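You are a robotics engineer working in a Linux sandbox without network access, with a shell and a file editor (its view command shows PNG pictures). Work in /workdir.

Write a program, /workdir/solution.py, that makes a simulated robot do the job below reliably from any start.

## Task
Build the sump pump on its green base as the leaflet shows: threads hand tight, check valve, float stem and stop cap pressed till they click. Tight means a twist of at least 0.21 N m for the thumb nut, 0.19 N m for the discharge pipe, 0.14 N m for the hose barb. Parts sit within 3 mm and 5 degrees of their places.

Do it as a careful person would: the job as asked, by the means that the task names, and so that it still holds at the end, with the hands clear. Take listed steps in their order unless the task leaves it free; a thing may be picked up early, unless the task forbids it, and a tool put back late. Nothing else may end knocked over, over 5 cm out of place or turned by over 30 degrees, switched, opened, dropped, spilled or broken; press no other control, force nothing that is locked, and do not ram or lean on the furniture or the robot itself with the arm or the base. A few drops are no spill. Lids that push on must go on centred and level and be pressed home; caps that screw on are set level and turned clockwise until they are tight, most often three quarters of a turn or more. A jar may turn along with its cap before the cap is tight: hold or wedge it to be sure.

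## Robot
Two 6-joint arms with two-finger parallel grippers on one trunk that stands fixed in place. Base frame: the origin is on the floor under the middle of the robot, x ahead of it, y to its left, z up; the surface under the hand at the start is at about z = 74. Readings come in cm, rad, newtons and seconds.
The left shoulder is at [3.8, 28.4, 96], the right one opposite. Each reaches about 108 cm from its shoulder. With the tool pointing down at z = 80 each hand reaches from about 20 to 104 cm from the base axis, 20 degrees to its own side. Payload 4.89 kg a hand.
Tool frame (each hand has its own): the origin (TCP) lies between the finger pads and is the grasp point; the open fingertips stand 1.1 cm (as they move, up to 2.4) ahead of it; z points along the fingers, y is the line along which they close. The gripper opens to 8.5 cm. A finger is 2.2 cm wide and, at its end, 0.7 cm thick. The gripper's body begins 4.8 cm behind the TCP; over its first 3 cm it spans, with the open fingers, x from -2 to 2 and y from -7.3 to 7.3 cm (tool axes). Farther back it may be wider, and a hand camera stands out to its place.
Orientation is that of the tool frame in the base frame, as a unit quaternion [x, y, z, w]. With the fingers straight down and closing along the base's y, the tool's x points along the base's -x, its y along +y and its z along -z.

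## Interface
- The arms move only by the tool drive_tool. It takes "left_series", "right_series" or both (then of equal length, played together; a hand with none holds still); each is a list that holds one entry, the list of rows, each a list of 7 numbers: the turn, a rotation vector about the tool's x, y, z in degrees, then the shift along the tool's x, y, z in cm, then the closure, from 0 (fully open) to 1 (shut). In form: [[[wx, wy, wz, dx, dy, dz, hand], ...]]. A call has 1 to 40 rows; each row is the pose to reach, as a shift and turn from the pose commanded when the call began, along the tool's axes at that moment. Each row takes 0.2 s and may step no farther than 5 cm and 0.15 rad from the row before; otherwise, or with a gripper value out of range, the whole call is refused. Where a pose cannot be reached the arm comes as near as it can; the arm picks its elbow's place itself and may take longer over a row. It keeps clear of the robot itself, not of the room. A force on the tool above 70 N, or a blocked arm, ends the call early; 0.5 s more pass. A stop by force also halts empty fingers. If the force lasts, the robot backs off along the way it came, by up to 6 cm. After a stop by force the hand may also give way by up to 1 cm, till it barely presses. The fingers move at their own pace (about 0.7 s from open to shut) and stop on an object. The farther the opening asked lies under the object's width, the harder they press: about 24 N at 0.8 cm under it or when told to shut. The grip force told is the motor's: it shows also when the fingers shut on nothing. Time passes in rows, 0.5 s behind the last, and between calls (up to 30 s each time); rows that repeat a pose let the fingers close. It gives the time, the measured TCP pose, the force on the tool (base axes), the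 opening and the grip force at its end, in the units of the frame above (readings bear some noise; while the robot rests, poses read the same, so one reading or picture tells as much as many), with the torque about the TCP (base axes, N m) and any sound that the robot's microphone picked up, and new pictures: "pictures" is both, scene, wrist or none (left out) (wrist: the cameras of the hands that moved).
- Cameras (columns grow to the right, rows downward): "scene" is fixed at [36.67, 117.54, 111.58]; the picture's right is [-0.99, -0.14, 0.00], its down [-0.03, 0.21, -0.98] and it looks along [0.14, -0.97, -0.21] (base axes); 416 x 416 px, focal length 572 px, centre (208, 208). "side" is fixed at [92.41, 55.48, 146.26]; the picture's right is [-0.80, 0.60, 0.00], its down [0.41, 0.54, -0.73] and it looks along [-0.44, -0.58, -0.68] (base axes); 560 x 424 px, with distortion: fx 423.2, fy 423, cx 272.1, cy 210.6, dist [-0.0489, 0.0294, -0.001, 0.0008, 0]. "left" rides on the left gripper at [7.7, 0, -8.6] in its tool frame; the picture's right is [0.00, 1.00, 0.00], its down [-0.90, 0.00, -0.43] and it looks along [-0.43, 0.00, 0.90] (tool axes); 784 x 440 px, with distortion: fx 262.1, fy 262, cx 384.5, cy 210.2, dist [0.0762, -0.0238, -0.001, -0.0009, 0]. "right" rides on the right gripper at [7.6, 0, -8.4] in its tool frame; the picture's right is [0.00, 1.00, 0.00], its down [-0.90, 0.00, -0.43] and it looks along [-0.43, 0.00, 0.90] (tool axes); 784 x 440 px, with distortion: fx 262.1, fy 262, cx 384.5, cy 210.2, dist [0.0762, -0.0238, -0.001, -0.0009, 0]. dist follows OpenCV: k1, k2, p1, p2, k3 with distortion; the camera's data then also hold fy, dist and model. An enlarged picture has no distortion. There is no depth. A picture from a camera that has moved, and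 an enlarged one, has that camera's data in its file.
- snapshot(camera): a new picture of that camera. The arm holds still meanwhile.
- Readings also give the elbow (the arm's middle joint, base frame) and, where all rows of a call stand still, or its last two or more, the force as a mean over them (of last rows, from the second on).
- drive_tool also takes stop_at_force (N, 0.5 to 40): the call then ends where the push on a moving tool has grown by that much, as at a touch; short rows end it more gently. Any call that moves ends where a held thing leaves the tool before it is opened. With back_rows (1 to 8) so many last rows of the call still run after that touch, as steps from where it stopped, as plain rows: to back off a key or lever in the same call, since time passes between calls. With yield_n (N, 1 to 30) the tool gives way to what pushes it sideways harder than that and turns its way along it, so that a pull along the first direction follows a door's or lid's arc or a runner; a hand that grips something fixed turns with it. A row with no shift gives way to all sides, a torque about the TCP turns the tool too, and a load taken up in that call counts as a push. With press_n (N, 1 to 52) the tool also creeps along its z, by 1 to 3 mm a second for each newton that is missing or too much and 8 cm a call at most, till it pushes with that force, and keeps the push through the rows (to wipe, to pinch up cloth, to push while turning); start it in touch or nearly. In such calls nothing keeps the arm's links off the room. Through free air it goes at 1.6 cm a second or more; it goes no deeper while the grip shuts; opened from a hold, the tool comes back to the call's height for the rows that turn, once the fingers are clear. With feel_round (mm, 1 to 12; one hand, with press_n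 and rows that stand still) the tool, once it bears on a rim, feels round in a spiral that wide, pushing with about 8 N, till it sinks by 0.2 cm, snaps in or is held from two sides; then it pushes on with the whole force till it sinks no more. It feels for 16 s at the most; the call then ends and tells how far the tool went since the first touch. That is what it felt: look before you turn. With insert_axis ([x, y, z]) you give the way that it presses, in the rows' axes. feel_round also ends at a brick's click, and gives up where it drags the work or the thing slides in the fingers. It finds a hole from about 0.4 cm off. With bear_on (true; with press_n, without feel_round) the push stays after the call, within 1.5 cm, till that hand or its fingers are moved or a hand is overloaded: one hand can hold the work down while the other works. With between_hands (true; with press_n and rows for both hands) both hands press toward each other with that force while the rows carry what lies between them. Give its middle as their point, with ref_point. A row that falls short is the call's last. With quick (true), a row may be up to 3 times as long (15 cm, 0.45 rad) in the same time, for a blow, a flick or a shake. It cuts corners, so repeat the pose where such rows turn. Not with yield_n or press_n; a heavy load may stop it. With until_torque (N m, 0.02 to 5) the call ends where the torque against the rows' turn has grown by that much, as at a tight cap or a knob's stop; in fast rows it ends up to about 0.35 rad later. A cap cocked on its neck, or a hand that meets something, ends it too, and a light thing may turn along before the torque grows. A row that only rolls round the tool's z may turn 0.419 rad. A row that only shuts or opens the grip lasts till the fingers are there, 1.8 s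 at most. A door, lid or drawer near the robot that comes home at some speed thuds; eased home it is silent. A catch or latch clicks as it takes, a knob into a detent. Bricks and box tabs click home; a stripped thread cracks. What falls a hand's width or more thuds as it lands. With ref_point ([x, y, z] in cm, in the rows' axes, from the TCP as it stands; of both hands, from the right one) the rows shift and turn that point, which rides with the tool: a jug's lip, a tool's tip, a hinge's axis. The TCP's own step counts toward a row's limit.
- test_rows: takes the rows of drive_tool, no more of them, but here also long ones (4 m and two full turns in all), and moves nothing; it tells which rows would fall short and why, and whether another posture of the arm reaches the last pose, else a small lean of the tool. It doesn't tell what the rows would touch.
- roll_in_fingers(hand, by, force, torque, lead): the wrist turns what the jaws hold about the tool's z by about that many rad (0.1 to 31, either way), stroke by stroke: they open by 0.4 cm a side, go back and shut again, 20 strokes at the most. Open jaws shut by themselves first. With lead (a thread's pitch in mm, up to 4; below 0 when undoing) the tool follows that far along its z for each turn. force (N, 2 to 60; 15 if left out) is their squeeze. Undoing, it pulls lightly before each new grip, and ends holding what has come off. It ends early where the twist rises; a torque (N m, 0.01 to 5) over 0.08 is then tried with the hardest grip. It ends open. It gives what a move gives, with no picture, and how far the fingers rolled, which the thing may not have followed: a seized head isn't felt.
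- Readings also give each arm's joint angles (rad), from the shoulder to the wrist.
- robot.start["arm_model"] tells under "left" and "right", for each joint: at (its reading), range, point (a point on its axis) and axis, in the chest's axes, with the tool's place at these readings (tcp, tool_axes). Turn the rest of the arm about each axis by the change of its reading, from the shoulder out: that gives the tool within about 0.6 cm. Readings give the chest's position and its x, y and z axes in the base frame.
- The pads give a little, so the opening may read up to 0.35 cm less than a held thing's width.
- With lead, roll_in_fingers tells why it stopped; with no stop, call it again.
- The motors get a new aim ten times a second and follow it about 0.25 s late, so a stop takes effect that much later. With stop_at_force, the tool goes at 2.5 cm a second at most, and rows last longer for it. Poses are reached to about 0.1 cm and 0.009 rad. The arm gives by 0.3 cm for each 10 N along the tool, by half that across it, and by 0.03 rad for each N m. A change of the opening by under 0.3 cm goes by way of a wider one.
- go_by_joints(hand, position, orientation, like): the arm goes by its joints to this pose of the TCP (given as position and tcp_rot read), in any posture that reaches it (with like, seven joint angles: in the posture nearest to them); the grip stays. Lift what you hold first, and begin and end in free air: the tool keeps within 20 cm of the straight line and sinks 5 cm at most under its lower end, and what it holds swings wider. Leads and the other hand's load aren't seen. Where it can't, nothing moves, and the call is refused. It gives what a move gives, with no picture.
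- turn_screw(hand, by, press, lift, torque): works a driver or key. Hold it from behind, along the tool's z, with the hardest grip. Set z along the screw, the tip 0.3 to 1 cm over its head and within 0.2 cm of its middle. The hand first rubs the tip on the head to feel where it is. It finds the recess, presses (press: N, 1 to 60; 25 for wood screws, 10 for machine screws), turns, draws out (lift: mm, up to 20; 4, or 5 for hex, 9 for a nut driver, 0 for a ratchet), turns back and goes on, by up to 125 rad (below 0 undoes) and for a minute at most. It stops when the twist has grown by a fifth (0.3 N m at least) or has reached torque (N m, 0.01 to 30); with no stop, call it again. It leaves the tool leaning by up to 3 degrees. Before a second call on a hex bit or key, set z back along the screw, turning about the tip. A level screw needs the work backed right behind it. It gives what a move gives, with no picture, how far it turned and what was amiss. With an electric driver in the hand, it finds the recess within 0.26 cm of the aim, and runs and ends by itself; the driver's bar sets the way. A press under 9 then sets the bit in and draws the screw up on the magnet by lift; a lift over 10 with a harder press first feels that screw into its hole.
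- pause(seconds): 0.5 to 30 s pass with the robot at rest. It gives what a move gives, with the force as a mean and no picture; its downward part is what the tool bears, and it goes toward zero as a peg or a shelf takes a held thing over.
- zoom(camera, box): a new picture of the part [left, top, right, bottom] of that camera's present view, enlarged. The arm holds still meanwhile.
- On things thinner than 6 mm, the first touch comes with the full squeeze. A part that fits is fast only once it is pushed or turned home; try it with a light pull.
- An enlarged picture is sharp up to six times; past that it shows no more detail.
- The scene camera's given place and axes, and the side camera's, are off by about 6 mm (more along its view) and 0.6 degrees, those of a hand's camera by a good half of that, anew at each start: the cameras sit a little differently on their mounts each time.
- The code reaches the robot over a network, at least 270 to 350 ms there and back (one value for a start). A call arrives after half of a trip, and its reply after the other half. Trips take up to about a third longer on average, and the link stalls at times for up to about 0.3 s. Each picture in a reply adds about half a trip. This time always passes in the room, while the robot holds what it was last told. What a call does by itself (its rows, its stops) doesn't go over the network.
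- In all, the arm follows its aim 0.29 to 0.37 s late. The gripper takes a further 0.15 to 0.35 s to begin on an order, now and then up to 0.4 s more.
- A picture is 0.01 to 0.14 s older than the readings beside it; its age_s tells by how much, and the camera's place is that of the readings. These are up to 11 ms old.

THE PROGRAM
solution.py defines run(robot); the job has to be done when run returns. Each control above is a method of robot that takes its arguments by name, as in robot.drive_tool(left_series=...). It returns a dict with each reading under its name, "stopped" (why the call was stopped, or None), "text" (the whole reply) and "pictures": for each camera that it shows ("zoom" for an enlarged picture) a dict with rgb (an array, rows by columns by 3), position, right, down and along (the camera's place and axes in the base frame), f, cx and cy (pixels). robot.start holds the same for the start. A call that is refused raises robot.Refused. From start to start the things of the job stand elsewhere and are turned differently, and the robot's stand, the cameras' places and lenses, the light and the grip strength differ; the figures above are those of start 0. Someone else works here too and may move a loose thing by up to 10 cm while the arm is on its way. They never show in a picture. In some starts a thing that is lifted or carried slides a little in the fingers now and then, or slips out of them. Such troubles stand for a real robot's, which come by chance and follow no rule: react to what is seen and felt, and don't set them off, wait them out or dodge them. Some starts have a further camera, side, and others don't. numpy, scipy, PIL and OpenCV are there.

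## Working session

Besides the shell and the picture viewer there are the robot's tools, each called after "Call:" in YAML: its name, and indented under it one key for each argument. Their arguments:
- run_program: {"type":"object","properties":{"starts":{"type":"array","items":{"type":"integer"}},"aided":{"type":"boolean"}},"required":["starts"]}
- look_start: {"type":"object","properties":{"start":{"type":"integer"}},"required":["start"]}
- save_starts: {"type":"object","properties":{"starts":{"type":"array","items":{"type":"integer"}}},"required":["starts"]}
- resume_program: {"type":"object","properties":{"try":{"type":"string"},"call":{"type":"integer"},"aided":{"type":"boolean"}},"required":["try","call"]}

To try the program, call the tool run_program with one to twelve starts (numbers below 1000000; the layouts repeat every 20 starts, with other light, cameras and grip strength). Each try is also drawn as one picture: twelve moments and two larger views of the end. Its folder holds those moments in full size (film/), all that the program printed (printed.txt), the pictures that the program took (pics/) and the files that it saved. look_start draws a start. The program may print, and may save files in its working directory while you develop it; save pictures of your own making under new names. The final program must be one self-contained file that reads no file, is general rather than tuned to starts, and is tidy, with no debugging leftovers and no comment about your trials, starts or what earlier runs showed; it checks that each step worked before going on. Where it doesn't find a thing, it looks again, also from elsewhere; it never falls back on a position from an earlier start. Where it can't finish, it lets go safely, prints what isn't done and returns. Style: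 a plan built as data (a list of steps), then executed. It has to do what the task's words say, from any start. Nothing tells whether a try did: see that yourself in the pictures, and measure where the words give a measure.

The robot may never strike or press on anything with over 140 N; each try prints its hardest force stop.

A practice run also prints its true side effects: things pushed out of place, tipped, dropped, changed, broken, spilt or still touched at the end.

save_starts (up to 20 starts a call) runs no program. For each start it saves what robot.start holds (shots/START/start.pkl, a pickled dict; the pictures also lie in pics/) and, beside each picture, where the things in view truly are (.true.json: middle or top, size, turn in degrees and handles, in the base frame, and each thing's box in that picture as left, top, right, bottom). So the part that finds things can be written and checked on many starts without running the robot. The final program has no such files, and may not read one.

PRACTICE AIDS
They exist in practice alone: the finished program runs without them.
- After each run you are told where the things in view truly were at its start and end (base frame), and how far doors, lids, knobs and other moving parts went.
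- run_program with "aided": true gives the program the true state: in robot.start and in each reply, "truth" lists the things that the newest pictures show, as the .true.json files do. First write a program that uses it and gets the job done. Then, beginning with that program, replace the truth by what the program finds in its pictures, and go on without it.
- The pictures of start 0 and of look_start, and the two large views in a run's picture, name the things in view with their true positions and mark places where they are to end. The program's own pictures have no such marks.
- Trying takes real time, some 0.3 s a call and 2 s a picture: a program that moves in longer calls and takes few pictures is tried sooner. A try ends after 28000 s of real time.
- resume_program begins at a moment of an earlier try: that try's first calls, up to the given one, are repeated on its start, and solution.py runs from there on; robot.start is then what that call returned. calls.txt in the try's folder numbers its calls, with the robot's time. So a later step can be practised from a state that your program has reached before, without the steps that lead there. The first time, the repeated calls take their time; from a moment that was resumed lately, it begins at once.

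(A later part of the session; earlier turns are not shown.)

Call:
run_program:
  starts: [27,25,40]
  aided: true

```text
start 27: the program ran to its end; ended at 753 s after 258 calls; force stops 0; side effects: none; picture: runs/021_start27/film.png
truly, at the start (base frame, cm): thrust bush middle [56.4, 25.7, 74.4], turned -110.0 degrees; impeller middle [46.5, 24.7, 78.2], turned -109.0 degrees; inlet plate middle [56.3, 37.5, 75.3], turned -86.0 degrees; intake screen middle [42.7, 36.9, 75.4], turned -91.0 degrees; seal plate middle [72.2, 39.9, 75.4], turned -156.0 degrees; shaft seal middle [48.6, 6.2, 74.6], turned -49.0 degrees; pump motor middle [37.9, -5.0, 79.0], turned -121.0 degrees; pump yoke middle [42.0, 10.5, 74.5], turned 0.0 degrees; float spacer middle [63.1, -18.2, 75.5], turned -164.0 degrees; float middle [41.9, -16.8, 76.5], turned 26.0 degrees; thumb nut middle [76.6, 18.2, 74.7], turned -110.0 degrees; thumb nut middle [47.5, -1.1, 74.7], turned 65.0 degrees; discharge pipe middle [56.8, -11.6, 78.2], turned 83.0 degrees; check valve middle [76.4, -2.5, 77.0], turned 75.0 degrees; hose barb middle [63.3, -8.6, 76.5], turned -32.0 degrees; float stem middle [75.1, -15.6, 82.3], turned -63.0 degrees
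truly, at the end (base frame, cm): thrust bush middle [50.2, 8.3, 75.6], turned 30.0 degrees; impeller middle [41.7, 23.5, 78.2], turned -113.0 degrees; inlet plate middle [56.3, 37.5, 75.3], turned -86.0 degrees; intake screen middle [42.7, 36.9, 75.4], turned -91.0 degrees; seal plate middle [72.2, 39.9, 75.4], turned -156.0 degrees; shaft seal middle [42.2, -19.1, 74.6], turned -160.0 degrees; pump motor middle [67.4, 24.7, 79.7], turned -116.0 degrees; pump yoke middle [42.0, 10.5, 74.5], turned 0.0 degrees; float spacer middle [52.6, -17.9, 75.1], turned 120.0 degrees; float middle [40.0, -5.8, 76.6], turned 30.0 degrees; thumb nut middle [47.1, 24.2, 75.4], turned -2.0 degrees; thumb nut middle [47.5, -1.1, 74.7], turned 65.0 degrees; discharge pipe middle [56.8, -11.6, 78.2], turned 83.0 degrees; check valve middle [48.4, -9.5, 76.3], turned 180.0 degrees; hose barb middle [74.9, 6.2, 75.5], turned -22.0 degrees; float stem middle [75.1, -15.6, 82.3], turned -63.0 degrees
0.1   (4.2s)
    err [-0.06  0.07  0.02] [-0.24 -0.   -0.04]
[238] zoom v76 (1.7s)
[239] t=712.7 drive l 19  p=[47.33, 9.79, 96.75] F=[-0.6, 0.7, 0.0] M=[-0.02, -0.02, -0.02] gap=8.53/0.2   (5.1s)
    err [ 0.02  0.02 -0.01] [ 0.06 -0.23  0.17]
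[240] zoom v77 (1.7s)
[241] t=718.0 drive l 19  p=[50.96, 4.96, 96.86] F=[-0.5, -0.4, -0.6] M=[0.0, -0.02, -0.02] gap=8.53/0.0   (5.1s)
    err [-0.01 -0.06  0.13] [ 0.09 -0.02  0.21]
[242] zoom v78 (1.8s)
LAID thrust bush [50.55  8.34 75.53] 90.0 120.0 [{'name': 'thrust bush', 'centre': [50.2, 8.3, 75.6], 'size': [3.2, 3.2, 0.8], 'yaw': 30.0, 'tilt': 90, 'foot_top_z': [73.4, 77.8]}]
== step 50 thrust bush after call 242
TROUBLE no hand can get at the thrust bush
[243] t=720.9 drive l 2  p=[50.96, 4.97, 96.86] F=[-0.1, 0.09, -0.21] M=[-0.01, 0.02, 0.01] gap=8.53/0.0   (2.6s)
    err [ 0.06 -0.05  0.1 ] [0.09 0.   0.05]
[244] t=722.3 drive l 2  p=[50.96, 4.97, 96.86] F=[-0.27, -0.28, 0.13] M=[-0.01, 0.03, -0.01] gap=8.53/0.0   (2.4s)
    err [ 0.06 -0.05  0.1 ] [0.09 0.   0.05]
WIDE from view 79
[245] t=726.5 drive l 16  p=[44.97, 52.14, 110.13] F=[-0.6, 0.7, 0.2] M=[0.03, -0.03, 0.02] gap=8.53/0.0   (5.1s)
    err [0.04 0.02 0.16] [-0.11 -0.11 -0.  ]
[246] t=730.6 drive r 15  p=[46.58, -9.34, 109.82] F=[0.0, -0.3, 0.1] M=[0.0, -0.02, -0.02] gap=8.54/0.0   (6.4s)
    err [ 0.2   0.06 -0.11] [-0.49  0.16 -0.06]
[247] zoom v79 (2.4s)
[248] t=733.5 drive r 7  p=[66.65, -9.61, 109.7] F=[-0.7, 0.4, 0.3] M=[0.0, 0.01, 0.02] gap=8.54/0.1   (3.3s)
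    err [ 0.24 -0.08 -0.23] [-0.41  0.24 -0.14]
[249] zoom v80 (2.3s)
[250] t=738.1 drive r 15  p=[44.51, -51.66, 110.29] F=[0.7, 0.6, -0.6] M=[-0.01, -0.01, 0.02] gap=8.54/0.1   (6.2s)
    err [-0.15  0.13  0.39] [-0.34  0.34 -0.11]
[251] t=742.3 drive l 15  p=[46.51, 10.54, 110.07] F=[0.0, -0.1, 0.4] M=[-0.01, -0.01, -0.04] gap=8.53/0.0   (5.7s)
    err [0.04 0.05 0.1 ] [-0.16  0.   -0.  ]
[252] zoom v81 (2.1s)
[253] t=745.4 drive l 8  p=[66.59, 10.58, 109.97] F=[0.4, 0.0, -0.8] M=[-0.03, 0.0, 0.0] gap=8.53/0.1   (3.6s)
    err [0.1  0.09 0.03] [-0.    0.   -0.16]
[254] zoom v82 (2.2s)
[255] t=748.9 drive l 10  p=[46.33, 30.34, 109.92] F=[-0.5, 0.0, 0.2] M=[0.02, -0.02, 0.01] gap=8.53/0.0   (3.5s)
    err [-0.17 -0.14 -0.  ] [-0.08  0.08 -0.16]
[256] zoom v83 (2.2s)
[257] t=752.1 drive l 8  p=[66.43, 30.46, 110.04] F=[-0.4, -0.4, -1.0] M=[0.02, 0.03, 0.03] gap=8.53/0.2   (3.4s)
    err [-0.08 -0.02  0.09] [-0.    0.   -0.16]
[258] zoom v84 (2.4s)
== end after call 258, real 1248

start 25: the program ran to its end; ended at 1413 s after 587 calls; force stops 0; side effects: none; picture: runs/021_start25/film.png
truly, at the start (base frame, cm): thrust bush middle [53.2, 21.0, 74.4], turned -164.0 degrees; impeller middle [37.5, 16.5, 78.2], turned 98.0 degrees; inlet plate middle [56.1, 32.0, 75.3], turned -104.0 degrees; intake screen middle [36.5, 31.9, 75.4], turned -90.0 degrees; seal plate middle [71.2, 27.7, 75.4], turned -90.0 degrees; shaft seal middle [69.4, -0.4, 74.6], turned -126.0 degrees; pump motor middle [37.1, -13.4, 79.0], turned 83.0 degrees; pump yoke middle [38.5, 1.7, 74.5], turned -23.0 degrees; float spacer middle [67.2, -13.0, 75.5], turned 10.0 degrees; float middle [36.1, -27.3, 76.5], turned 149.0 degrees; thumb nut middle [47.2,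 6.0, 74.7], turned 102.0 degrees; thumb nut middle [69.0, -7.8, 74.7], turned -21.0 degrees; discharge pipe middle [51.0, -22.2, 78.2], turned -105.0 degrees; check valve middle [55.5, -14.6, 77.0], turned -91.0 degrees; hose barb middle [47.8, -11.1, 76.5], turned -159.0 degrees; float stem middle [63.8, -22.1, 82.3], turned -88.0 degrees
truly, at the end (base frame, cm): thrust bush middle [57.4, 5.5, 75.8], turned 180.0 degrees; impeller middle [57.4, 5.5, 80.4], turned 82.0 degrees; inlet plate middle [57.5, 5.5, 78.8], turned -134.0 degrees; intake screen middle [57.4, 5.5, 80.2], turned -30.0 degrees; seal plate middle [57.4, 5.5, 82.3], turned -120.0 degrees; shaft seal middle [57.4, 5.5, 82.9], turned -120.0 degrees; pump motor middle [57.4, 5.5, 87.3], turned 112.0 degrees; pump yoke middle [57.5, 5.5, 90.3], turned -90.0 degrees; float spacer middle [57.5, 15.3, 78.9], turned 49.0 degrees; float middle [57.4, 15.4, 82.9], turned 175.0 degrees; thumb nut middle [51.5, 5.5, 91.5], turned 142.0 degrees; thumb nut middle [63.5, 5.5, 91.5], turned -120.0 degrees; discharge pipe middle [57.5, -4.3, 81.7], turned -89.0 degrees; check valve middle [57.4, -4.3, 86.9], turned -46.0 degrees; hose barb middle [57.4, -4.3, 91.2], turned -160.0 degrees; float stem middle [57.5, 15.3, 82.9], turned -58.0 degrees
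 F=[0.03, 0.0, 0.08] M=[0.01, -0.03, -0.03] gap=2.39/21.7   (2.3s)
    err [ 0.07  0.02 -0.01] [ 0.23 -0.11 -0.06]
[574] zoom v146 (2.0s)
    look stop cap 0.89 [ 0.   -0.03  0.  ]
    held [ 0.05 -0.03 -0.06]
[575] t=1387.8 drive r 40  p=[48.44, 17.16, 86.06] F=[0.6, -0.2, 0.1] M=[-0.02, -0.02, 0.01] gap=2.39/21.8   (18.7s)
    err [-0.13 -0.11 -0.07] [-0.06 -0.43  0.14]
[576] t=1390.9 drive r 10  p=[57.44, 15.37, 94.93] F=[-0.5, -0.2, -0.2] M=[0.01, 0.04, 0.0] gap=2.39/22.0   (5.7s)
    err [-0.13  0.06 -0.12] [-0.2  -0.44  0.32]
[577] zoom v147 (2.0s)
    in hand 0.8 0.79 moved [-0.03 -0.01  0.09] [-0.04  0.49  0.  ]
    seat 0.76 76 [-0.08 -0.06  0.  ]
[578] t=1393.6 drive r 5  p=[57.38, 15.27, 93.44] F=[-0.1, 0.4, -0.2] M=[-0.02, -0.01, 0.0] gap=2.39/21.6   (4.0s)
    err [-0.1   0.02 -0.1 ] [-0.2  -0.44  0.32]
[579] t=1395.0 drive r 2  p=[57.46, 15.22, 93.57] F=[0.0, 0.3, -0.2] M=[0.04, 0.01, -0.01] gap=2.39/22.2   (2.3s)
    err [-0.02 -0.03  0.03] [ 0.04 -0.02 -0.15]
    over [-0.02 -0.02  1.63]
[580] t=1397.4 drive r 9 {'stop_at_force': 8} p=[57.55, 15.29, 92.7] F=[2.3, 2.6, -1.7] M=[0.06, -0.11, -0.01] gap=2.39/21.4 STOP stopped in row 7 (right hand): force; ROW'  (8.6s)
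    err [0.07 0.04 1.06] [ 0.39 -0.4  -0.15]
    lowered [0.09 0.06 0.76]
[581] t=1400.0 drive r 8 {'press_n': 20, 'insert_axis': [0.002250799213590041, -0.0028877323850089475, 0.9999932974298243]} p=[57.59, 15.31, 91.68] F=[3.55, 2.34, 11.89] M=[-0.04, -0.03, -0.04] gap=2.39/22.2  ['heard: snap'] (14.6s)
    err [ 0.04  0.02 -1.02] [ 0.58 -0.23 -0.  ]
    pressed [ 0.12  0.09 -0.26]
[582] t=1402.2 drive r 2  p=[57.6, 15.31, 91.68] F=[0.25, 0.0, 0.47] M=[0.02, -0.02, -0.02] gap=3.2/0.0   (8.5s)
    err [0.01 0.   0.  ] [ 0.58 -0.23 -0.  ]
[583] t=1404.0 drive r 4  p=[57.43, 15.24, 92.23] F=[1.0, 0.3, -0.2] M=[-0.01, -0.05, -0.01] gap=3.2/0.1   (2.1s)
    err [-0.16 -0.07 -0.95] [ 0.15  0.01 -0.  ]
[584] t=1405.5 drive r 3  p=[57.6, 15.28, 93.13] F=[0.3, -0.4, -0.7] M=[-0.05, -0.02, 0.0] gap=3.2/0.0   (1.6s)
    err [ 0.01 -0.03 -0.05] [ 0.15  0.01 -0.  ]
[585] t=1407.2 drive r 3  p=[57.58, 15.29, 96.46] F=[0.1, 0.1, 0.2] M=[0.02, 0.0, 0.01] gap=3.2/0.0   (1.9s)
    err [-0.01 -0.02 -0.04] [ 0.15  0.01 -0.  ]
[586] zoom v148 (1.8s)
    inspect (0.38, 281.0) (0.87, 281.0) [0.02 0.06 0.12] 0.13
== end after call 586, real 3178
[587] t=1412.9 drive r 20  p=[44.52, -51.79, 110.22] F=[-0.8, -0.1, -0.7] M=[0.02, 0.0, -0.02] gap=3.2/0.1   (5.7s)
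    err [0.14 0.04 0.19] [0.11 0.23 0.06]

start 40: the program ran to its end; ended at 1296 s after 555 calls; force stops 0; side effects: none; picture: runs/021_start40/film.png
truly, at the start (base frame, cm): thrust bush middle [67.7, 16.4, 74.4], turned -15.0 degrees; impeller middle [49.4, 16.8, 78.2], turned -104.0 degrees; inlet plate middle [63.1, 27.2, 75.3], turned -83.0 degrees; intake screen middle [48.6, 27.2, 75.4], turned -88.0 degrees; seal plate middle [77.2, 20.9, 75.4], turned -3.0 degrees; shaft seal middle [79.6, 5.6, 74.6], turned 17.0 degrees; pump motor middle [49.9, -13.0, 79.0], turned 177.0 degrees; pump yoke middle [46.2, 1.5, 74.5], turned -8.0 degrees; float spacer middle [54.3, -5.4, 75.5], turned -157.0 degrees; float middle [45.0, -26.3, 76.5], turned 81.0 degrees; thumb nut middle [54.6, 4.5, 74.7], turned -58.0 degrees; thumb nut middle [79.2, -0.7, 74.7], turned 118.0 degrees; discharge pipe middle [60.1, -19.5, 78.2], turned -71.0 degrees; check valve middle [53.0, -22.6, 77.0], turned -70.0 degrees; hose barb middle [76.0, -17.5, 76.5], turned 3.0 degrees; float stem middle [73.1, -25.0, 82.3], turned -74.0 degrees
truly, at the end (base frame, cm): thrust bush middle [67.4, 0.5, 75.8], turned -107.0 degrees; impeller middle [67.4, 0.5, 80.4], turned -123.0 degrees; inlet plate middle [67.4, 0.6, 78.8], turned -113.0 degrees; intake screen middle [67.4, 0.5, 80.2], turned -149.0 degrees; seal plate middle [67.4, 0.5, 82.3], turned -26.0 degrees; shaft seal middle [67.5, 0.5, 82.9], turned -11.0 degrees; pump motor middle [67.4, 0.5, 87.3], turned -90.0 degrees; pump yoke middle [67.5, 0.5, 90.3], turned 90.0 degrees; float spacer middle [67.5, 10.3, 78.9], turned -164.0 degrees; float middle [67.5, 10.2, 82.9], turned 110.0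 degrees; thumb nut middle [61.5, 0.5, 91.5], turned -172.0 degrees; thumb nut middle [73.5, 0.5, 91.5], turned 7.0 degrees; discharge pipe middle [67.5, -9.3, 81.7], turned -56.0 degrees; check valve middle [67.5, -9.3, 86.9], turned -57.0 degrees; hose barb middle [67.5, -9.3, 91.2], turned 2.0 degrees; float stem middle [67.5, 10.3, 82.9], turned -44.0 degrees
err [-0.15 -0.39 -0.33] [-0.06 -0.14 -0.01]
[542] t=1272.1 drive r 3  p=[67.57, 10.04, 94.65] F=[-0.3, -0.3, -0.6] M=[0.01, -0.03, 0.0] gap=2.35/39.9   (4.0s)
    err [ 0.02 -0.25 -0.25] [-0.04 -0.14  0.08]
[543] zoom v119 (2.2s)
    in hand 0.75 0.78 moved [ 0.03 -0.01 -0.03] [-0.01  0.28  0.  ]
    seat 0.81 73 [-0.17 -0.08  0.  ]
[544] t=1274.7 drive r 5  p=[67.36, 10.09, 93.2] F=[-0.1, 0.9, -0.3] M=[-0.01, 0.02, 0.02] gap=2.35/39.8   (3.9s)
    err [-0.08 -0.1  -0.21] [-0.04 -0.14 -0.03]
[545] t=1276.0 drive r 2  p=[67.38, 10.24, 93.34] F=[-0.9, -0.3, -0.4] M=[0.01, -0.03, 0.02] gap=2.35/39.8   (2.4s)
    err [-0.06  0.05 -0.07] [-0.04 -0.14 -0.03]
[546] t=1277.3 drive r 2  p=[67.38, 10.24, 93.44] F=[0.6, 0.7, -0.3] M=[-0.02, -0.02, 0.0] gap=2.35/39.7   (2.3s)
    err [-0.06  0.05  0.03] [-0.04 -0.14 -0.03]
[547] t=1278.7 drive r 2  p=[67.46, 10.16, 93.43] F=[-0.4, 0.6, -0.3] M=[-0.02, 0.0, 0.03] gap=2.35/39.8   (2.2s)
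    err [ 0.02 -0.03  0.02] [-0.04 -0.14 -0.03]
    over [ 0.02 -0.03  1.62]
[548] t=1280.8 drive r 9 {'stop_at_force': 8} p=[67.55, 10.33, 92.68] F=[0.8, -0.2, 1.2] M=[0.0, -0.02, -0.02] gap=2.35/39.8 STOP stopped in row 7 (right hand): force; ROW'  (8.1s)
    err [0.11 0.14 1.17] [-0.01 -0.25 -0.03]
    lowered [0.12 0.14 0.87]
[549] t=1283.3 drive r 8 {'press_n': 20, 'insert_axis': [-0.0008491161681612809, 0.0024972411217440613, 0.9999965213882057]} p=[67.61, 10.37, 91.74] F=[2.87, 2.14, 12.59] M=[0.05, 0.08, 0.04] gap=2.35/39.7  ['heard: snap'] (16.0s)
    err [ 0.06  0.04 -0.94] [ 0.27 -0.41  0.  ]
    pressed [ 0.18  0.19 -0.07]
[550] t=1285.9 drive r 2  p=[67.61, 10.38, 91.74] F=[0.16, 0.14, 0.07] M=[0.0, -0.03, 0.0] gap=3.16/0.1   (11.6s)
    err [-0.    0.01  0.  ] [ 0.57 -0.21  0.11]
[551] t=1287.6 drive r 4  p=[67.56, 10.18, 92.25] F=[-0.1, -0.4, 1.1] M=[0.01, 0.02, -0.05] gap=3.16/0.0   (1.7s)
    err [-0.05 -0.19 -0.99] [0.23 0.17 0.  ]
[552] t=1289.3 drive r 4  p=[67.63, 10.4, 93.07] F=[0.7, -0.4, -0.3] M=[0.02, 0.0, 0.01] gap=3.16/0.1   (1.7s)
    err [ 0.02  0.03 -0.17] [-0.15 -0.17  0.11]
[553] t=1290.9 drive r 3  p=[67.56, 10.45, 96.39] F=[-0.2, 1.2, 0.3] M=[-0.01, 0.0, 0.02] gap=3.16/0.0   (1.6s)
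    err [-0.05  0.08 -0.17] [-0.15 -0.17  0.11]
[554] zoom v120 (1.6s)
    inspect (0.44, 282.0) (0.88, 284.0) [0.11 0.08 0.15] 0.16
== end after call 554, real 3171
[555] t=1296.2 drive r 19  p=[44.67, -51.86, 109.96] F=[-0.4, -0.5, 0.2] M=[0.0, -0.02, -0.01] gap=3.16/0.1   (5.4s)
    err [ 0.17 -0.    0.01] [0.11 0.12 0.12]
```

```bash
cd /workdir; ls; wc -l src/*.py dev/*.py; ls runs | tail -20
```

```text
dev
pics
runs
shots
solution.py
src
start0
   193 src/a_shapes.py
   140 src/b_kit.py
   174 src/c_vision.py
   136 src/d_search.py
   238 src/e_arm.py
   201 src/f_site.py
   485 src/g_job.py
    54 dev/ba.py
    17 dev/build.py
    20 dev/common.py
    79 dev/debug.py
     6 dev/ed.py
   121 dev/geo.py
    29 dev/lay.py
    36 dev/lib0.py
    13 dev/log.py
    15 dev/mont.py
    59 dev/rz.py
    14 dev/rz2.py
    36 dev/rz3.py
    14 dev/show.py
     8 dev/t_cal.py
    36 dev/t_choose.py
    25 dev/t_col.py
    24 dev/t_fit.py
    18 dev/t_search.py
    19 dev/t_sites.py
     8 dev/tr.py
  2218 total
013_start0
014_start0
015_start0
015_start21
016_start0
017_start0
018_start0
018_start21
019_start22
019_start25
019_start28
020_start28
020_start30
020_start31
020_start32
020_start33
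020_start34
021_start25
021_start27
021_start40
```

```bash
cd /workdir; cat src/a_shapes.py src/b_kit.py
```

```text
"""Builds the sump pump on its green base, in the order of the leaflet.

Every part is found by matching a model of its edges to the pictures of the hand cameras. It is
gripped from above, measured again between the fingers, brought over its place and then set down,
pressed till it clicks or screwed tight, as PLAN says. Lengths are in cm, angles in rad.
"""
from collections import Counter
from dataclasses import dataclass, replace
from functools import cache
from itertools import product, takewhile

import cv2
import numpy as np
from scipy.ndimage import gaussian_filter, map_coordinates, maximum_filter
from scipy.optimize import least_squares
from scipy.spatial.distance import cdist
from scipy.spatial.transform import Rotation as Rot

UP = np.array([0.0, 0.0, 1.0])


# ---------------------------------------------------------------------------------------------
# Poses and solids
# ---------------------------------------------------------------------------------------------

def unit(v):
    return v / np.maximum(np.linalg.norm(v, axis=-1, keepdims=True), 1e-9)


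def wrap(angle):
    return (angle + np.pi) % (2 * np.pi) - np.pi


def line(a, b, step):
    """Evenly spaced points between a and b, and the direction at each."""
    a, b = np.array(a, float), np.array(b, float)
    n = max(2, int(np.linalg.norm(b - a) / step))
    return a + ((np.arange(n) + 0.5) / n)[:, None] * (b - a), np.tile(unit(b - a), (n, 1))


def circle(x, y, z, radius, step):
    """Evenly spaced points on a level circle, and the direction at each."""
    a = np.linspace(0, 2 * np.pi, max(16, int(2 * np.pi * radius / step)), endpoint=False)
    return (np.c_[x + radius * np.cos(a), y + radius * np.sin(a), z + 0 * a],
            np.c_[-np.sin(a), np.cos(a), 0 * a])


class Pose:
    """A rigid placement: the turn R, then the shift t."""

    def __init__(self, t=(0, 0, 0), R=None):
        self.t = np.array(t, float)
        self.R = np.eye(3) if R is None else R

    def __call__(self, points):
        return np.asarray(points, float) @ self.R.T + self.t

    def __mul__(self, other):
        return Pose(self(other.t), self.R @ other.R)

    def inv(self):
        return Pose(-self.t @ self.R, self.R.T)

    def nudged(self, change):
        """Shifted by three numbers and turned by three more, in its own axes."""
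        return self * Pose(change[:3], Rot.from_rotvec(change[3:6]).as_matrix())

    def shifted(self, shift):
        return Pose(self.t + shift, self.R)

    def turned(self, turn, pivot):
        """Turned by a rotation vector about a point."""
        return Pose(pivot, Rot.from_rotvec(turn).as_matrix()) * self.shifted(-np.asarray(pivot))

    def angle_to(self, other):
        return np.arccos(np.clip((np.trace(self.R.T @ other.R) - 1) / 2, -1, 1))

    @property
    def yaw(self):
        return np.arctan2(-self.R[0, 1], self.R[1, 1])

    @property
    def tilt(self):
        return float(np.arccos(np.clip(self.R[2, 2], -1, 1)))


def upright(place, yaw=0.0):
    return Pose(place, Rot.from_euler("z", yaw).as_matrix())


def tipped(angle):
    return Pose(R=Rot.from_euler("y", angle).as_matrix())


class Lathe:
    """A body of revolution round a vertical axis, given by its outline of (radius, height)."""

    def __init__(self, outline, at=(0.0, 0.0)):
        self.outline = np.array(outline, float)
        self.at = np.array([*at, 0.0])

    def hit(self, eye, rays):
        """For each ray the least t at which eye + t * ray meets the body."""
        o = eye - self.at
        a0, b0, c0 = (rays[:, :2] ** 2).sum(1), rays[:, :2] @ o[:2], o[:2] @ o[:2]
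        first = np.full(len(rays), np.inf)
        with np.errstate(all="ignore"):
            for (r0, z0), (r1, z1) in zip(self.outline, np.roll(self.outline, -1, 0)):
                if z0 == z1:
                    t = (z0 - o[2]) / rays[:, 2]
                    r = np.sqrt(a0 * t * t + 2 * b0 * t + c0)
                    first = np.where((t > 0) & ((r - r0) * (r - r1) <= 0), np.minimum(first, t), first)
                elif r0 or r1:
                    slope = (r1 - r0) / (z1 - z0)
                    p, q = r0 + slope * (o[2] - z0), slope * rays[:, 2]
                    a, b, c = a0 - q * q, b0 - p * q, c0 - p * p
                    for sign in (-1, 1):
                        t = (sign * np.sqrt(b * b - a * c) - b) / a
                        z = o[2] + t * rays[:, 2]
                        first = np.where((t > 0) & ((z - z0) * (z - z1) <= 0), np.minimum(first, t), first)
        return first

    def edges(self, eye, step):
        """Its rims and its silhouette as seen from eye."""
        found = [circle(*self.at[:2], z, r, step) for r, z in self.outline if r]
        o = eye - self.at
        for (r0, z0), (r1, z1) in zip(self.outline, self.outline[1:]):
            if z1 - z0 > 0.25 and r0:
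                cosine = (r0 + (r1 - r0) / (z1 - z0) * (o[2] - z0)) / max(np.hypot(*o[:2]), 1e-6)
                for side in (-1, 1) if abs(cosine) < 1 else ():
                    a = np.arctan2(o[1], o[0]) + side * np.arccos(cosine)
                    out = np.array([np.cos(a), np.sin(a), 0])
                    found.append(line(self.at + r0 * out + z0 * UP, self.at + r1 * out + z1 * UP, step))
        return found

    def hoops(self):
        """Level circles (x, y, z, radius) that lie close together all over the body."""
        return [(*self.at[:2], z, r) for a, b in zip(self.outline, self.outline[1:])
                for r, z in np.linspace(a, b, int(np.hypot(*(b - a)) / 0.9) + 2)[1:]]


class Slab:
    """A box from corner low to corner high; holes (x, y, radius) show on its top."""

    def __init__(self, low, high, holes=()):
        self.low, self.high = np.minimum(low, high).astype(float), np.maximum(low, high).astype(float)
        self.holes = holes

    def hit(self, eye, rays):
        with np.errstate(all="ignore"):
            a, b = (self.low - eye) / rays, (self.high - eye) / rays
        enter, leave = np.minimum(a, b).max(1), np.maximum(a, b).min(1)
        return np.where((enter <= leave) & (enter > 0), enter, np.inf)

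    def edges(self, eye, step):
        (x0, y0, z0), (x1, y1, z1) = self.low, self.high
        corners = [(x0, y0), (x1, y0), (x1, y1), (x0, y1), (x0, y0)]
        found = [line((*a, z), (*b, z), step) for a, b in zip(corners, corners[1:]) for z in (z0, z1)]
        return found + [circle(x, y, z1, r, step) for x, y, r in self.holes]

    def hoops(self):
        """Points (x, y, z, 0) that lie close together on its face of greatest z and its two faces across x."""
        xs, ys, zs = (np.linspace(a, b, int((b - a) / 0.9) + 2) for a, b in zip(self.low, self.high))
        return [(x, y, z, 0) for x, y, z in product(xs, ys, zs) if z == zs[-1] or x in (xs[0], xs[-1])]


def gaps(points, hoops, limit):
    """How far each point lies beside and above each hoop; hoops that are surely beyond the limit are left out."""
    middle = points[:, :2].mean(0)
    reach = np.linalg.norm(points[:, :2] - middle, axis=1).max() + limit
    hoops = hoops[(abs(np.linalg.norm(hoops[:, :2] - middle, axis=1) - hoops[:, 3]) < reach)
                  & (hoops[:, 2] > points[:, 2].min() - limit)]
    points = points[points[:, 2] < hoops[:, 2].max(initial=0) + limit]
    return abs(cdist(points[:, :2], hoops[:, :2]) - hoops[:, 3]), points[:, 2:] - hoops[:, 2]


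def clearance(points, hoops, limit):
    """The least distance, up to the limit, of the points from the hoops and from all that lies under these."""
    beside, above = gaps(points, hoops, limit)
    return np.sqrt((beside ** 2 + np.maximum(above, 0) ** 2).min(initial=limit ** 2))


def headroom(points, hoops, margin):
    """How far the points have to rise to pass over the hoops with that margin."""
    beside, above = gaps(points, hoops, margin)
    return margin - above[beside < margin].min(initial=margin)


def straight_hoop(point, away):
    """A hoop so wide that it is a straight line through the point; its middle lies in the direction away."""
    return (*np.add(point, np.multiply(away, 1e4)), 1e4)


# ---------------------------------------------------------------------------------------------
# The kit and the plan
# ---------------------------------------------------------------------------------------------

@dataclass(eq=False)
class Kind:
    """A kind of part. Heights count from its foot."""
    name: str
    bodies: list
    rings: list = ()    # (radius, height) of the rims that show best from above
    patch: tuple = ()   # (radius, height) of a circle on which its colour shows
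    colour: str = ""
    width: float = 0    # between the fingers
    tips: float = 0     # height of the fingertips when it is gripped
    aside: float = 0    # how far from its axis it is gripped
    rests_at: float = 0  # height of its foot over the bench

    def __post_init__(self):
        self.hoops = np.unique([hoop for body in self.bodies for hoop in body.hoops()], axis=0)
        self.height = self.hoops[:, 2].max()
        self.radius = (np.hypot(*self.hoops[:, :2].T) + self.hoops[:, 3]).max()
        self.points = np.vstack([circle(*hoop, 0.9)[0] if hoop[3] else hoop[:3] for hoop in self.hoops])


@dataclass(eq=False)
class Thing:
    kind: Kind
    pose: Pose

    @property
    def points(self):
        return self.pose(self.kind.points)

    @property
    def hoops(self):
        if self.pose.tilt > 0.1:
            return np.pad(self.points, ((0, 0), (0, 1)))
        return np.c_[self.pose(self.kind.hoops[:, :3]), self.kind.hoops[:, 3]]

    @property
    def middle(self):
        return self.pose(UP * self.kind.height / 2)


@dataclass(eq=False)
class Step:
    """One thing to do with one part. Places are those of its foot, in the frame of the base."""
    how: str                # set, click or screw bring the part; face and tighten turn it in its place
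    kind: Kind
    at: tuple
    entry: float = 0        # height of its foot when it first meets the work
    onto: Kind = None       # the part that takes it, if that is not the base; it is held for tightening
    early: float = 0        # how far above its place the fingers have to let it go
    catch: float = 0        # how far above its place its thread or its catch begins
    pitch: float = 0        # of its thread
    torque: float = 0       # N m that count as tight
    turns: float = 0        # so many turns only, where it is to be tightened later
    tilt: float = 0         # of a part that is put aside on the bench


def turned(*outline):
    return [Lathe(outline)]


ROD_X, ROD_TOP, SOCKET_Y, BOSS_Y = 6.0, 18.5, 9.8, -9.8
BASE = Kind("green base", [
    Lathe([(0, 0), (5.2, 0), (5.2, 4.2), (4.2, 4.2), (4.0, 4.0), (4.0, 1.4), (0.4, 1.4), (0.4, 2.87),
           (0.27, 3.0), (0, 3.0)]),
    Lathe([(0, 1.0), (1.2, 1.0), (1.2, 3.4), (0.78, 3.4), (0.64, 3.26), (0.64, 1.4), (0, 1.4)], (0, SOCKET_Y)),
    Lathe([(0, 1.0), (1.9, 1.0), (1.9, 3.35), (1.2, 3.35), (1.2, 4.56), (0, 4.56)], (0, BOSS_Y)),
    *[Lathe([(0, 1.0), (0.3, 1.0), (0.3, 18.35), (0.15, ROD_TOP), (0, ROD_TOP)], (x, 0)) for x in (-ROD_X, ROD_X)],
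], [(5.2, 4.2), (4.1, 4.1)], (4.7, 4.2), "green")
LEAFLET = Kind("leaflet", [Slab((0, -21, 0), (0, 21, 29.7))], colour="pale")
BUSH = Kind("thrust bush", turned((0.45, 0), (1.6, 0), (1.6, 0.8), (0.56, 0.8), (0.45, 0.69)),
            [(1.6, 0.8), (0.5, 0.8)], (1.1, 0.8), "brass", 3.2, 0.2)
IMPELLER = Kind("impeller", turned((0, 0), (3.4, 0), (3.4, 0.35), (1.0, 0.35), (1.0, 2.4), (0.5, 2.4),
                                   (0.5, 8.33), (0.32, 8.5), (0, 8.5)),
                [(3.4, 0.35)], (2.3, 0.7), "orange", 1.0, 4.6)
INLET = Kind("inlet plate", turned((1.7, 0), (3.95, 0), (3.95, 0.6), (5.2, 0.6), (5.2, 1.8), (4.82, 1.8),
                                   (4.64, 1.62), (4.64, 1.2), (2.2, 1.2), (2.2, 2.5), (1.7, 2.5)),
             [(5.2, 1.8), (1.7, 2.5)], (3.6, 1.2), "black", 4.4, 1.45)
SCREEN = Kind("intake screen", turned((4.2, 0), (4.6, 0), (4.6, 2.78), (4.2, 2.78)),
              [(4.6, 2.8), (4.2, 2.8)], (4.4, 2.8), "pale", 0.4, 1.75, aside=4.4)
PLATE = Kind("seal plate", turned((0.55, 0), (4.15, 0), (4.15, 0.65), (5.2, 0.65), (5.2, 1.3), (2.0, 1.3),
                                  (2.0, 2.56), (1.84, 2.7), (1.4, 2.7), (1.24, 2.56), (1.24, 1.5), (0.55, 1.5)),
             [(5.2, 1.3), (1.3, 2.65)], (3.8, 1.3), "grey", 4.0, 1.55)
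SEAL = Kind("shaft seal", turned((0.54, 0), (1.2, 0), (1.2, 1.2), (0.65, 1.2), (0.54, 1.1)),
            [(1.2, 1.2), (0.57, 1.2)], (0.9, 1.2), "red", 2.4, 0.5)
MOTOR = Kind("pump motor", turned((0, 0), (4.2, 0), (4.2, 7.0), (3.7, 7.5), (1.6, 7.5), (1.6, 9.8), (1.4, 10),
                                  (0, 10)),
             [(4.2, 7.0), (1.55, 9.9)], (3.2, 7.5), "blue", 3.2, 7.8)
YOKE = Kind("pump yoke", [Slab((-7.5, -2.4, 0), (7.5, 2.4, 1), [(-ROD_X, 0, 0.42), (0, 0, 1.69), (ROD_X, 0, 0.42)])],
            [(1.69, 1.0)], (2.1, 1.0), "yellow", 4.8, 0.2)
NUT = Kind("thumb nut", turned((0.32, 0), (0.8, 0), (0.8, 0.3), (1.47, 0.3), (1.47, 1.5), (0.32, 1.5)),
           [(1.47, 1.5), (0.32, 1.5)], (0.95, 1.5), "brass", 3.0, 0.35)
PIPE = Kind("discharge pipe", turned((0, 0), (1.87, 0), (1.87, 1.65), (1.74, 1.8), (1.34, 1.8), (1.34, 8.3),
                                     (1.14, 8.5), (0, 8.5)),
            [(1.3, 8.35)], (0.7, 8.5), "white", 2.7, 6.0)
VALVE = Kind("check valve", turned((0, 0), (1.9, 0), (1.9, 2.46), (2.3, 2.46), (2.3, 4.5), (2.0, 4.8), (1.2, 4.8),
                                   (1.2, 6), (0, 6)),
             [(2.3, 4.5), (1.2, 6.0)], (0.7, 6.0), "grey", 4.6, 2.5)
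BARB = Kind("hose barb", turned((0, 0), (1.79, 0), (1.79, 1.62), (1.65, 1.78), (1.12, 1.78), (1.12, 4.2),
                                (0.98, 5), (0.78, 5), (0.78, 2), (0, 2)),
            [(0.8, 5.0), (1.79, 1.65)], (0.95, 4.5), "brass", 2.2, 2.3)
BLOCK = Kind("block of the float stem", [Slab((-3.3, -3.3, 0), (3.3, 3.3, 3.0))])
STEM = Kind("float stem", turned((0, 0), (0.6, 0), (0.6, 14.85), (0.45, 15), (0, 15)),
            [(0.57, 14.9)], (0.25, 14.7), "white", 1.2, 10.5, rests_at=0.8)
SPACER = Kind("float spacer", turned((0.66, 0), (1.1, 0), (1.1, 3.0), (0.76, 3.0), (0.66, 2.9)),
              [(1.1, 3.0), (0.7, 3.0)], (0.92, 3.0), "yellow", 2.2, 1.9)
FLOAT = Kind("float", turned((0.68, 0), (2.1, 0), (2.7, 0.6), (2.7, 4.4), (2.1, 5), (0.9, 5), (0.68, 4.8)),
             [(2.7, 4.4), (0.72, 4.85)], (1.5, 5.0), "black", 5.4, 3.4)
CAP = Kind("stop cap", turned((0, 0), (1.19, 0), (1.19, 1.5), (1.03, 1.62), (0, 1.62)),
           [(1.17, 1.52)], (0.45, 1.6), "red", 2.4, 0.3)

# The yoke rocks on the motor, so the first nut only runs down to it until the second one is on.
# The valve can turn on the pipe, so the other hand holds it while the barb is tightened.
PLAN = [
    Step("set", BUSH, (0, 0, 1.4), entry=3.0),
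    Step("set", IMPELLER, (0, 0, 2.2), entry=4.2),
    Step("set", INLET, (0, 0, 3.6), entry=4.2),
    Step("set", SCREEN, (0, 0, 4.8), entry=5.4),
    Step("set", PLATE, (0, 0, 7.0), entry=10.7),
    Step("set", SEAL, (0, 0, 8.3), entry=10.7, early=1.0),
    Step("set", MOTOR, (0, 0, 8.3), entry=10.7),
    Step("face", MOTOR, (0, 0, 8.3)),
    Step("set", YOKE, (0, 0, 15.8), entry=ROD_TOP),
    Step("screw", NUT, (-ROD_X, 0, 16.8), entry=ROD_TOP, catch=0.57, pitch=0.1, torque=0.21, turns=5.2),
    Step("screw", NUT, (ROD_X, 0, 16.8), entry=ROD_TOP, catch=0.57, pitch=0.1, torque=0.21),
    Step("tighten", NUT, (-ROD_X, 0, 16.8), pitch=0.1, torque=0.21),
    Step("screw", PIPE, (0, BOSS_Y, 3.43), entry=4.56, catch=0.6, pitch=0.2, torque=0.19),
    Step("click", VALVE, (0, BOSS_Y, 9.93), entry=11.93, onto=PIPE, catch=0.6),
    Step("screw", BARB, (0, BOSS_Y, 14.73), entry=15.93, onto=VALVE, catch=0.6, pitch=0.2, torque=0.14, turns=2.7),
    Step("tighten", BARB, (0, BOSS_Y, 14.73), onto=VALVE, pitch=0.2, torque=0.14),
    Step("click", STEM, (0, SOCKET_Y, 1.4), entry=3.4, catch=0.6),
    Step("set", SPACER, (0, SOCKET_Y, 3.4), entry=16.4, onto=STEM, early=4.5),
    Step("set", FLOAT, (0, SOCKET_Y, 6.4), entry=16.4, onto=STEM, early=0.3),
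    Step("click", CAP, (0, SOCKET_Y, 15.3), entry=16.4, onto=STEM, catch=0.6),
]
```

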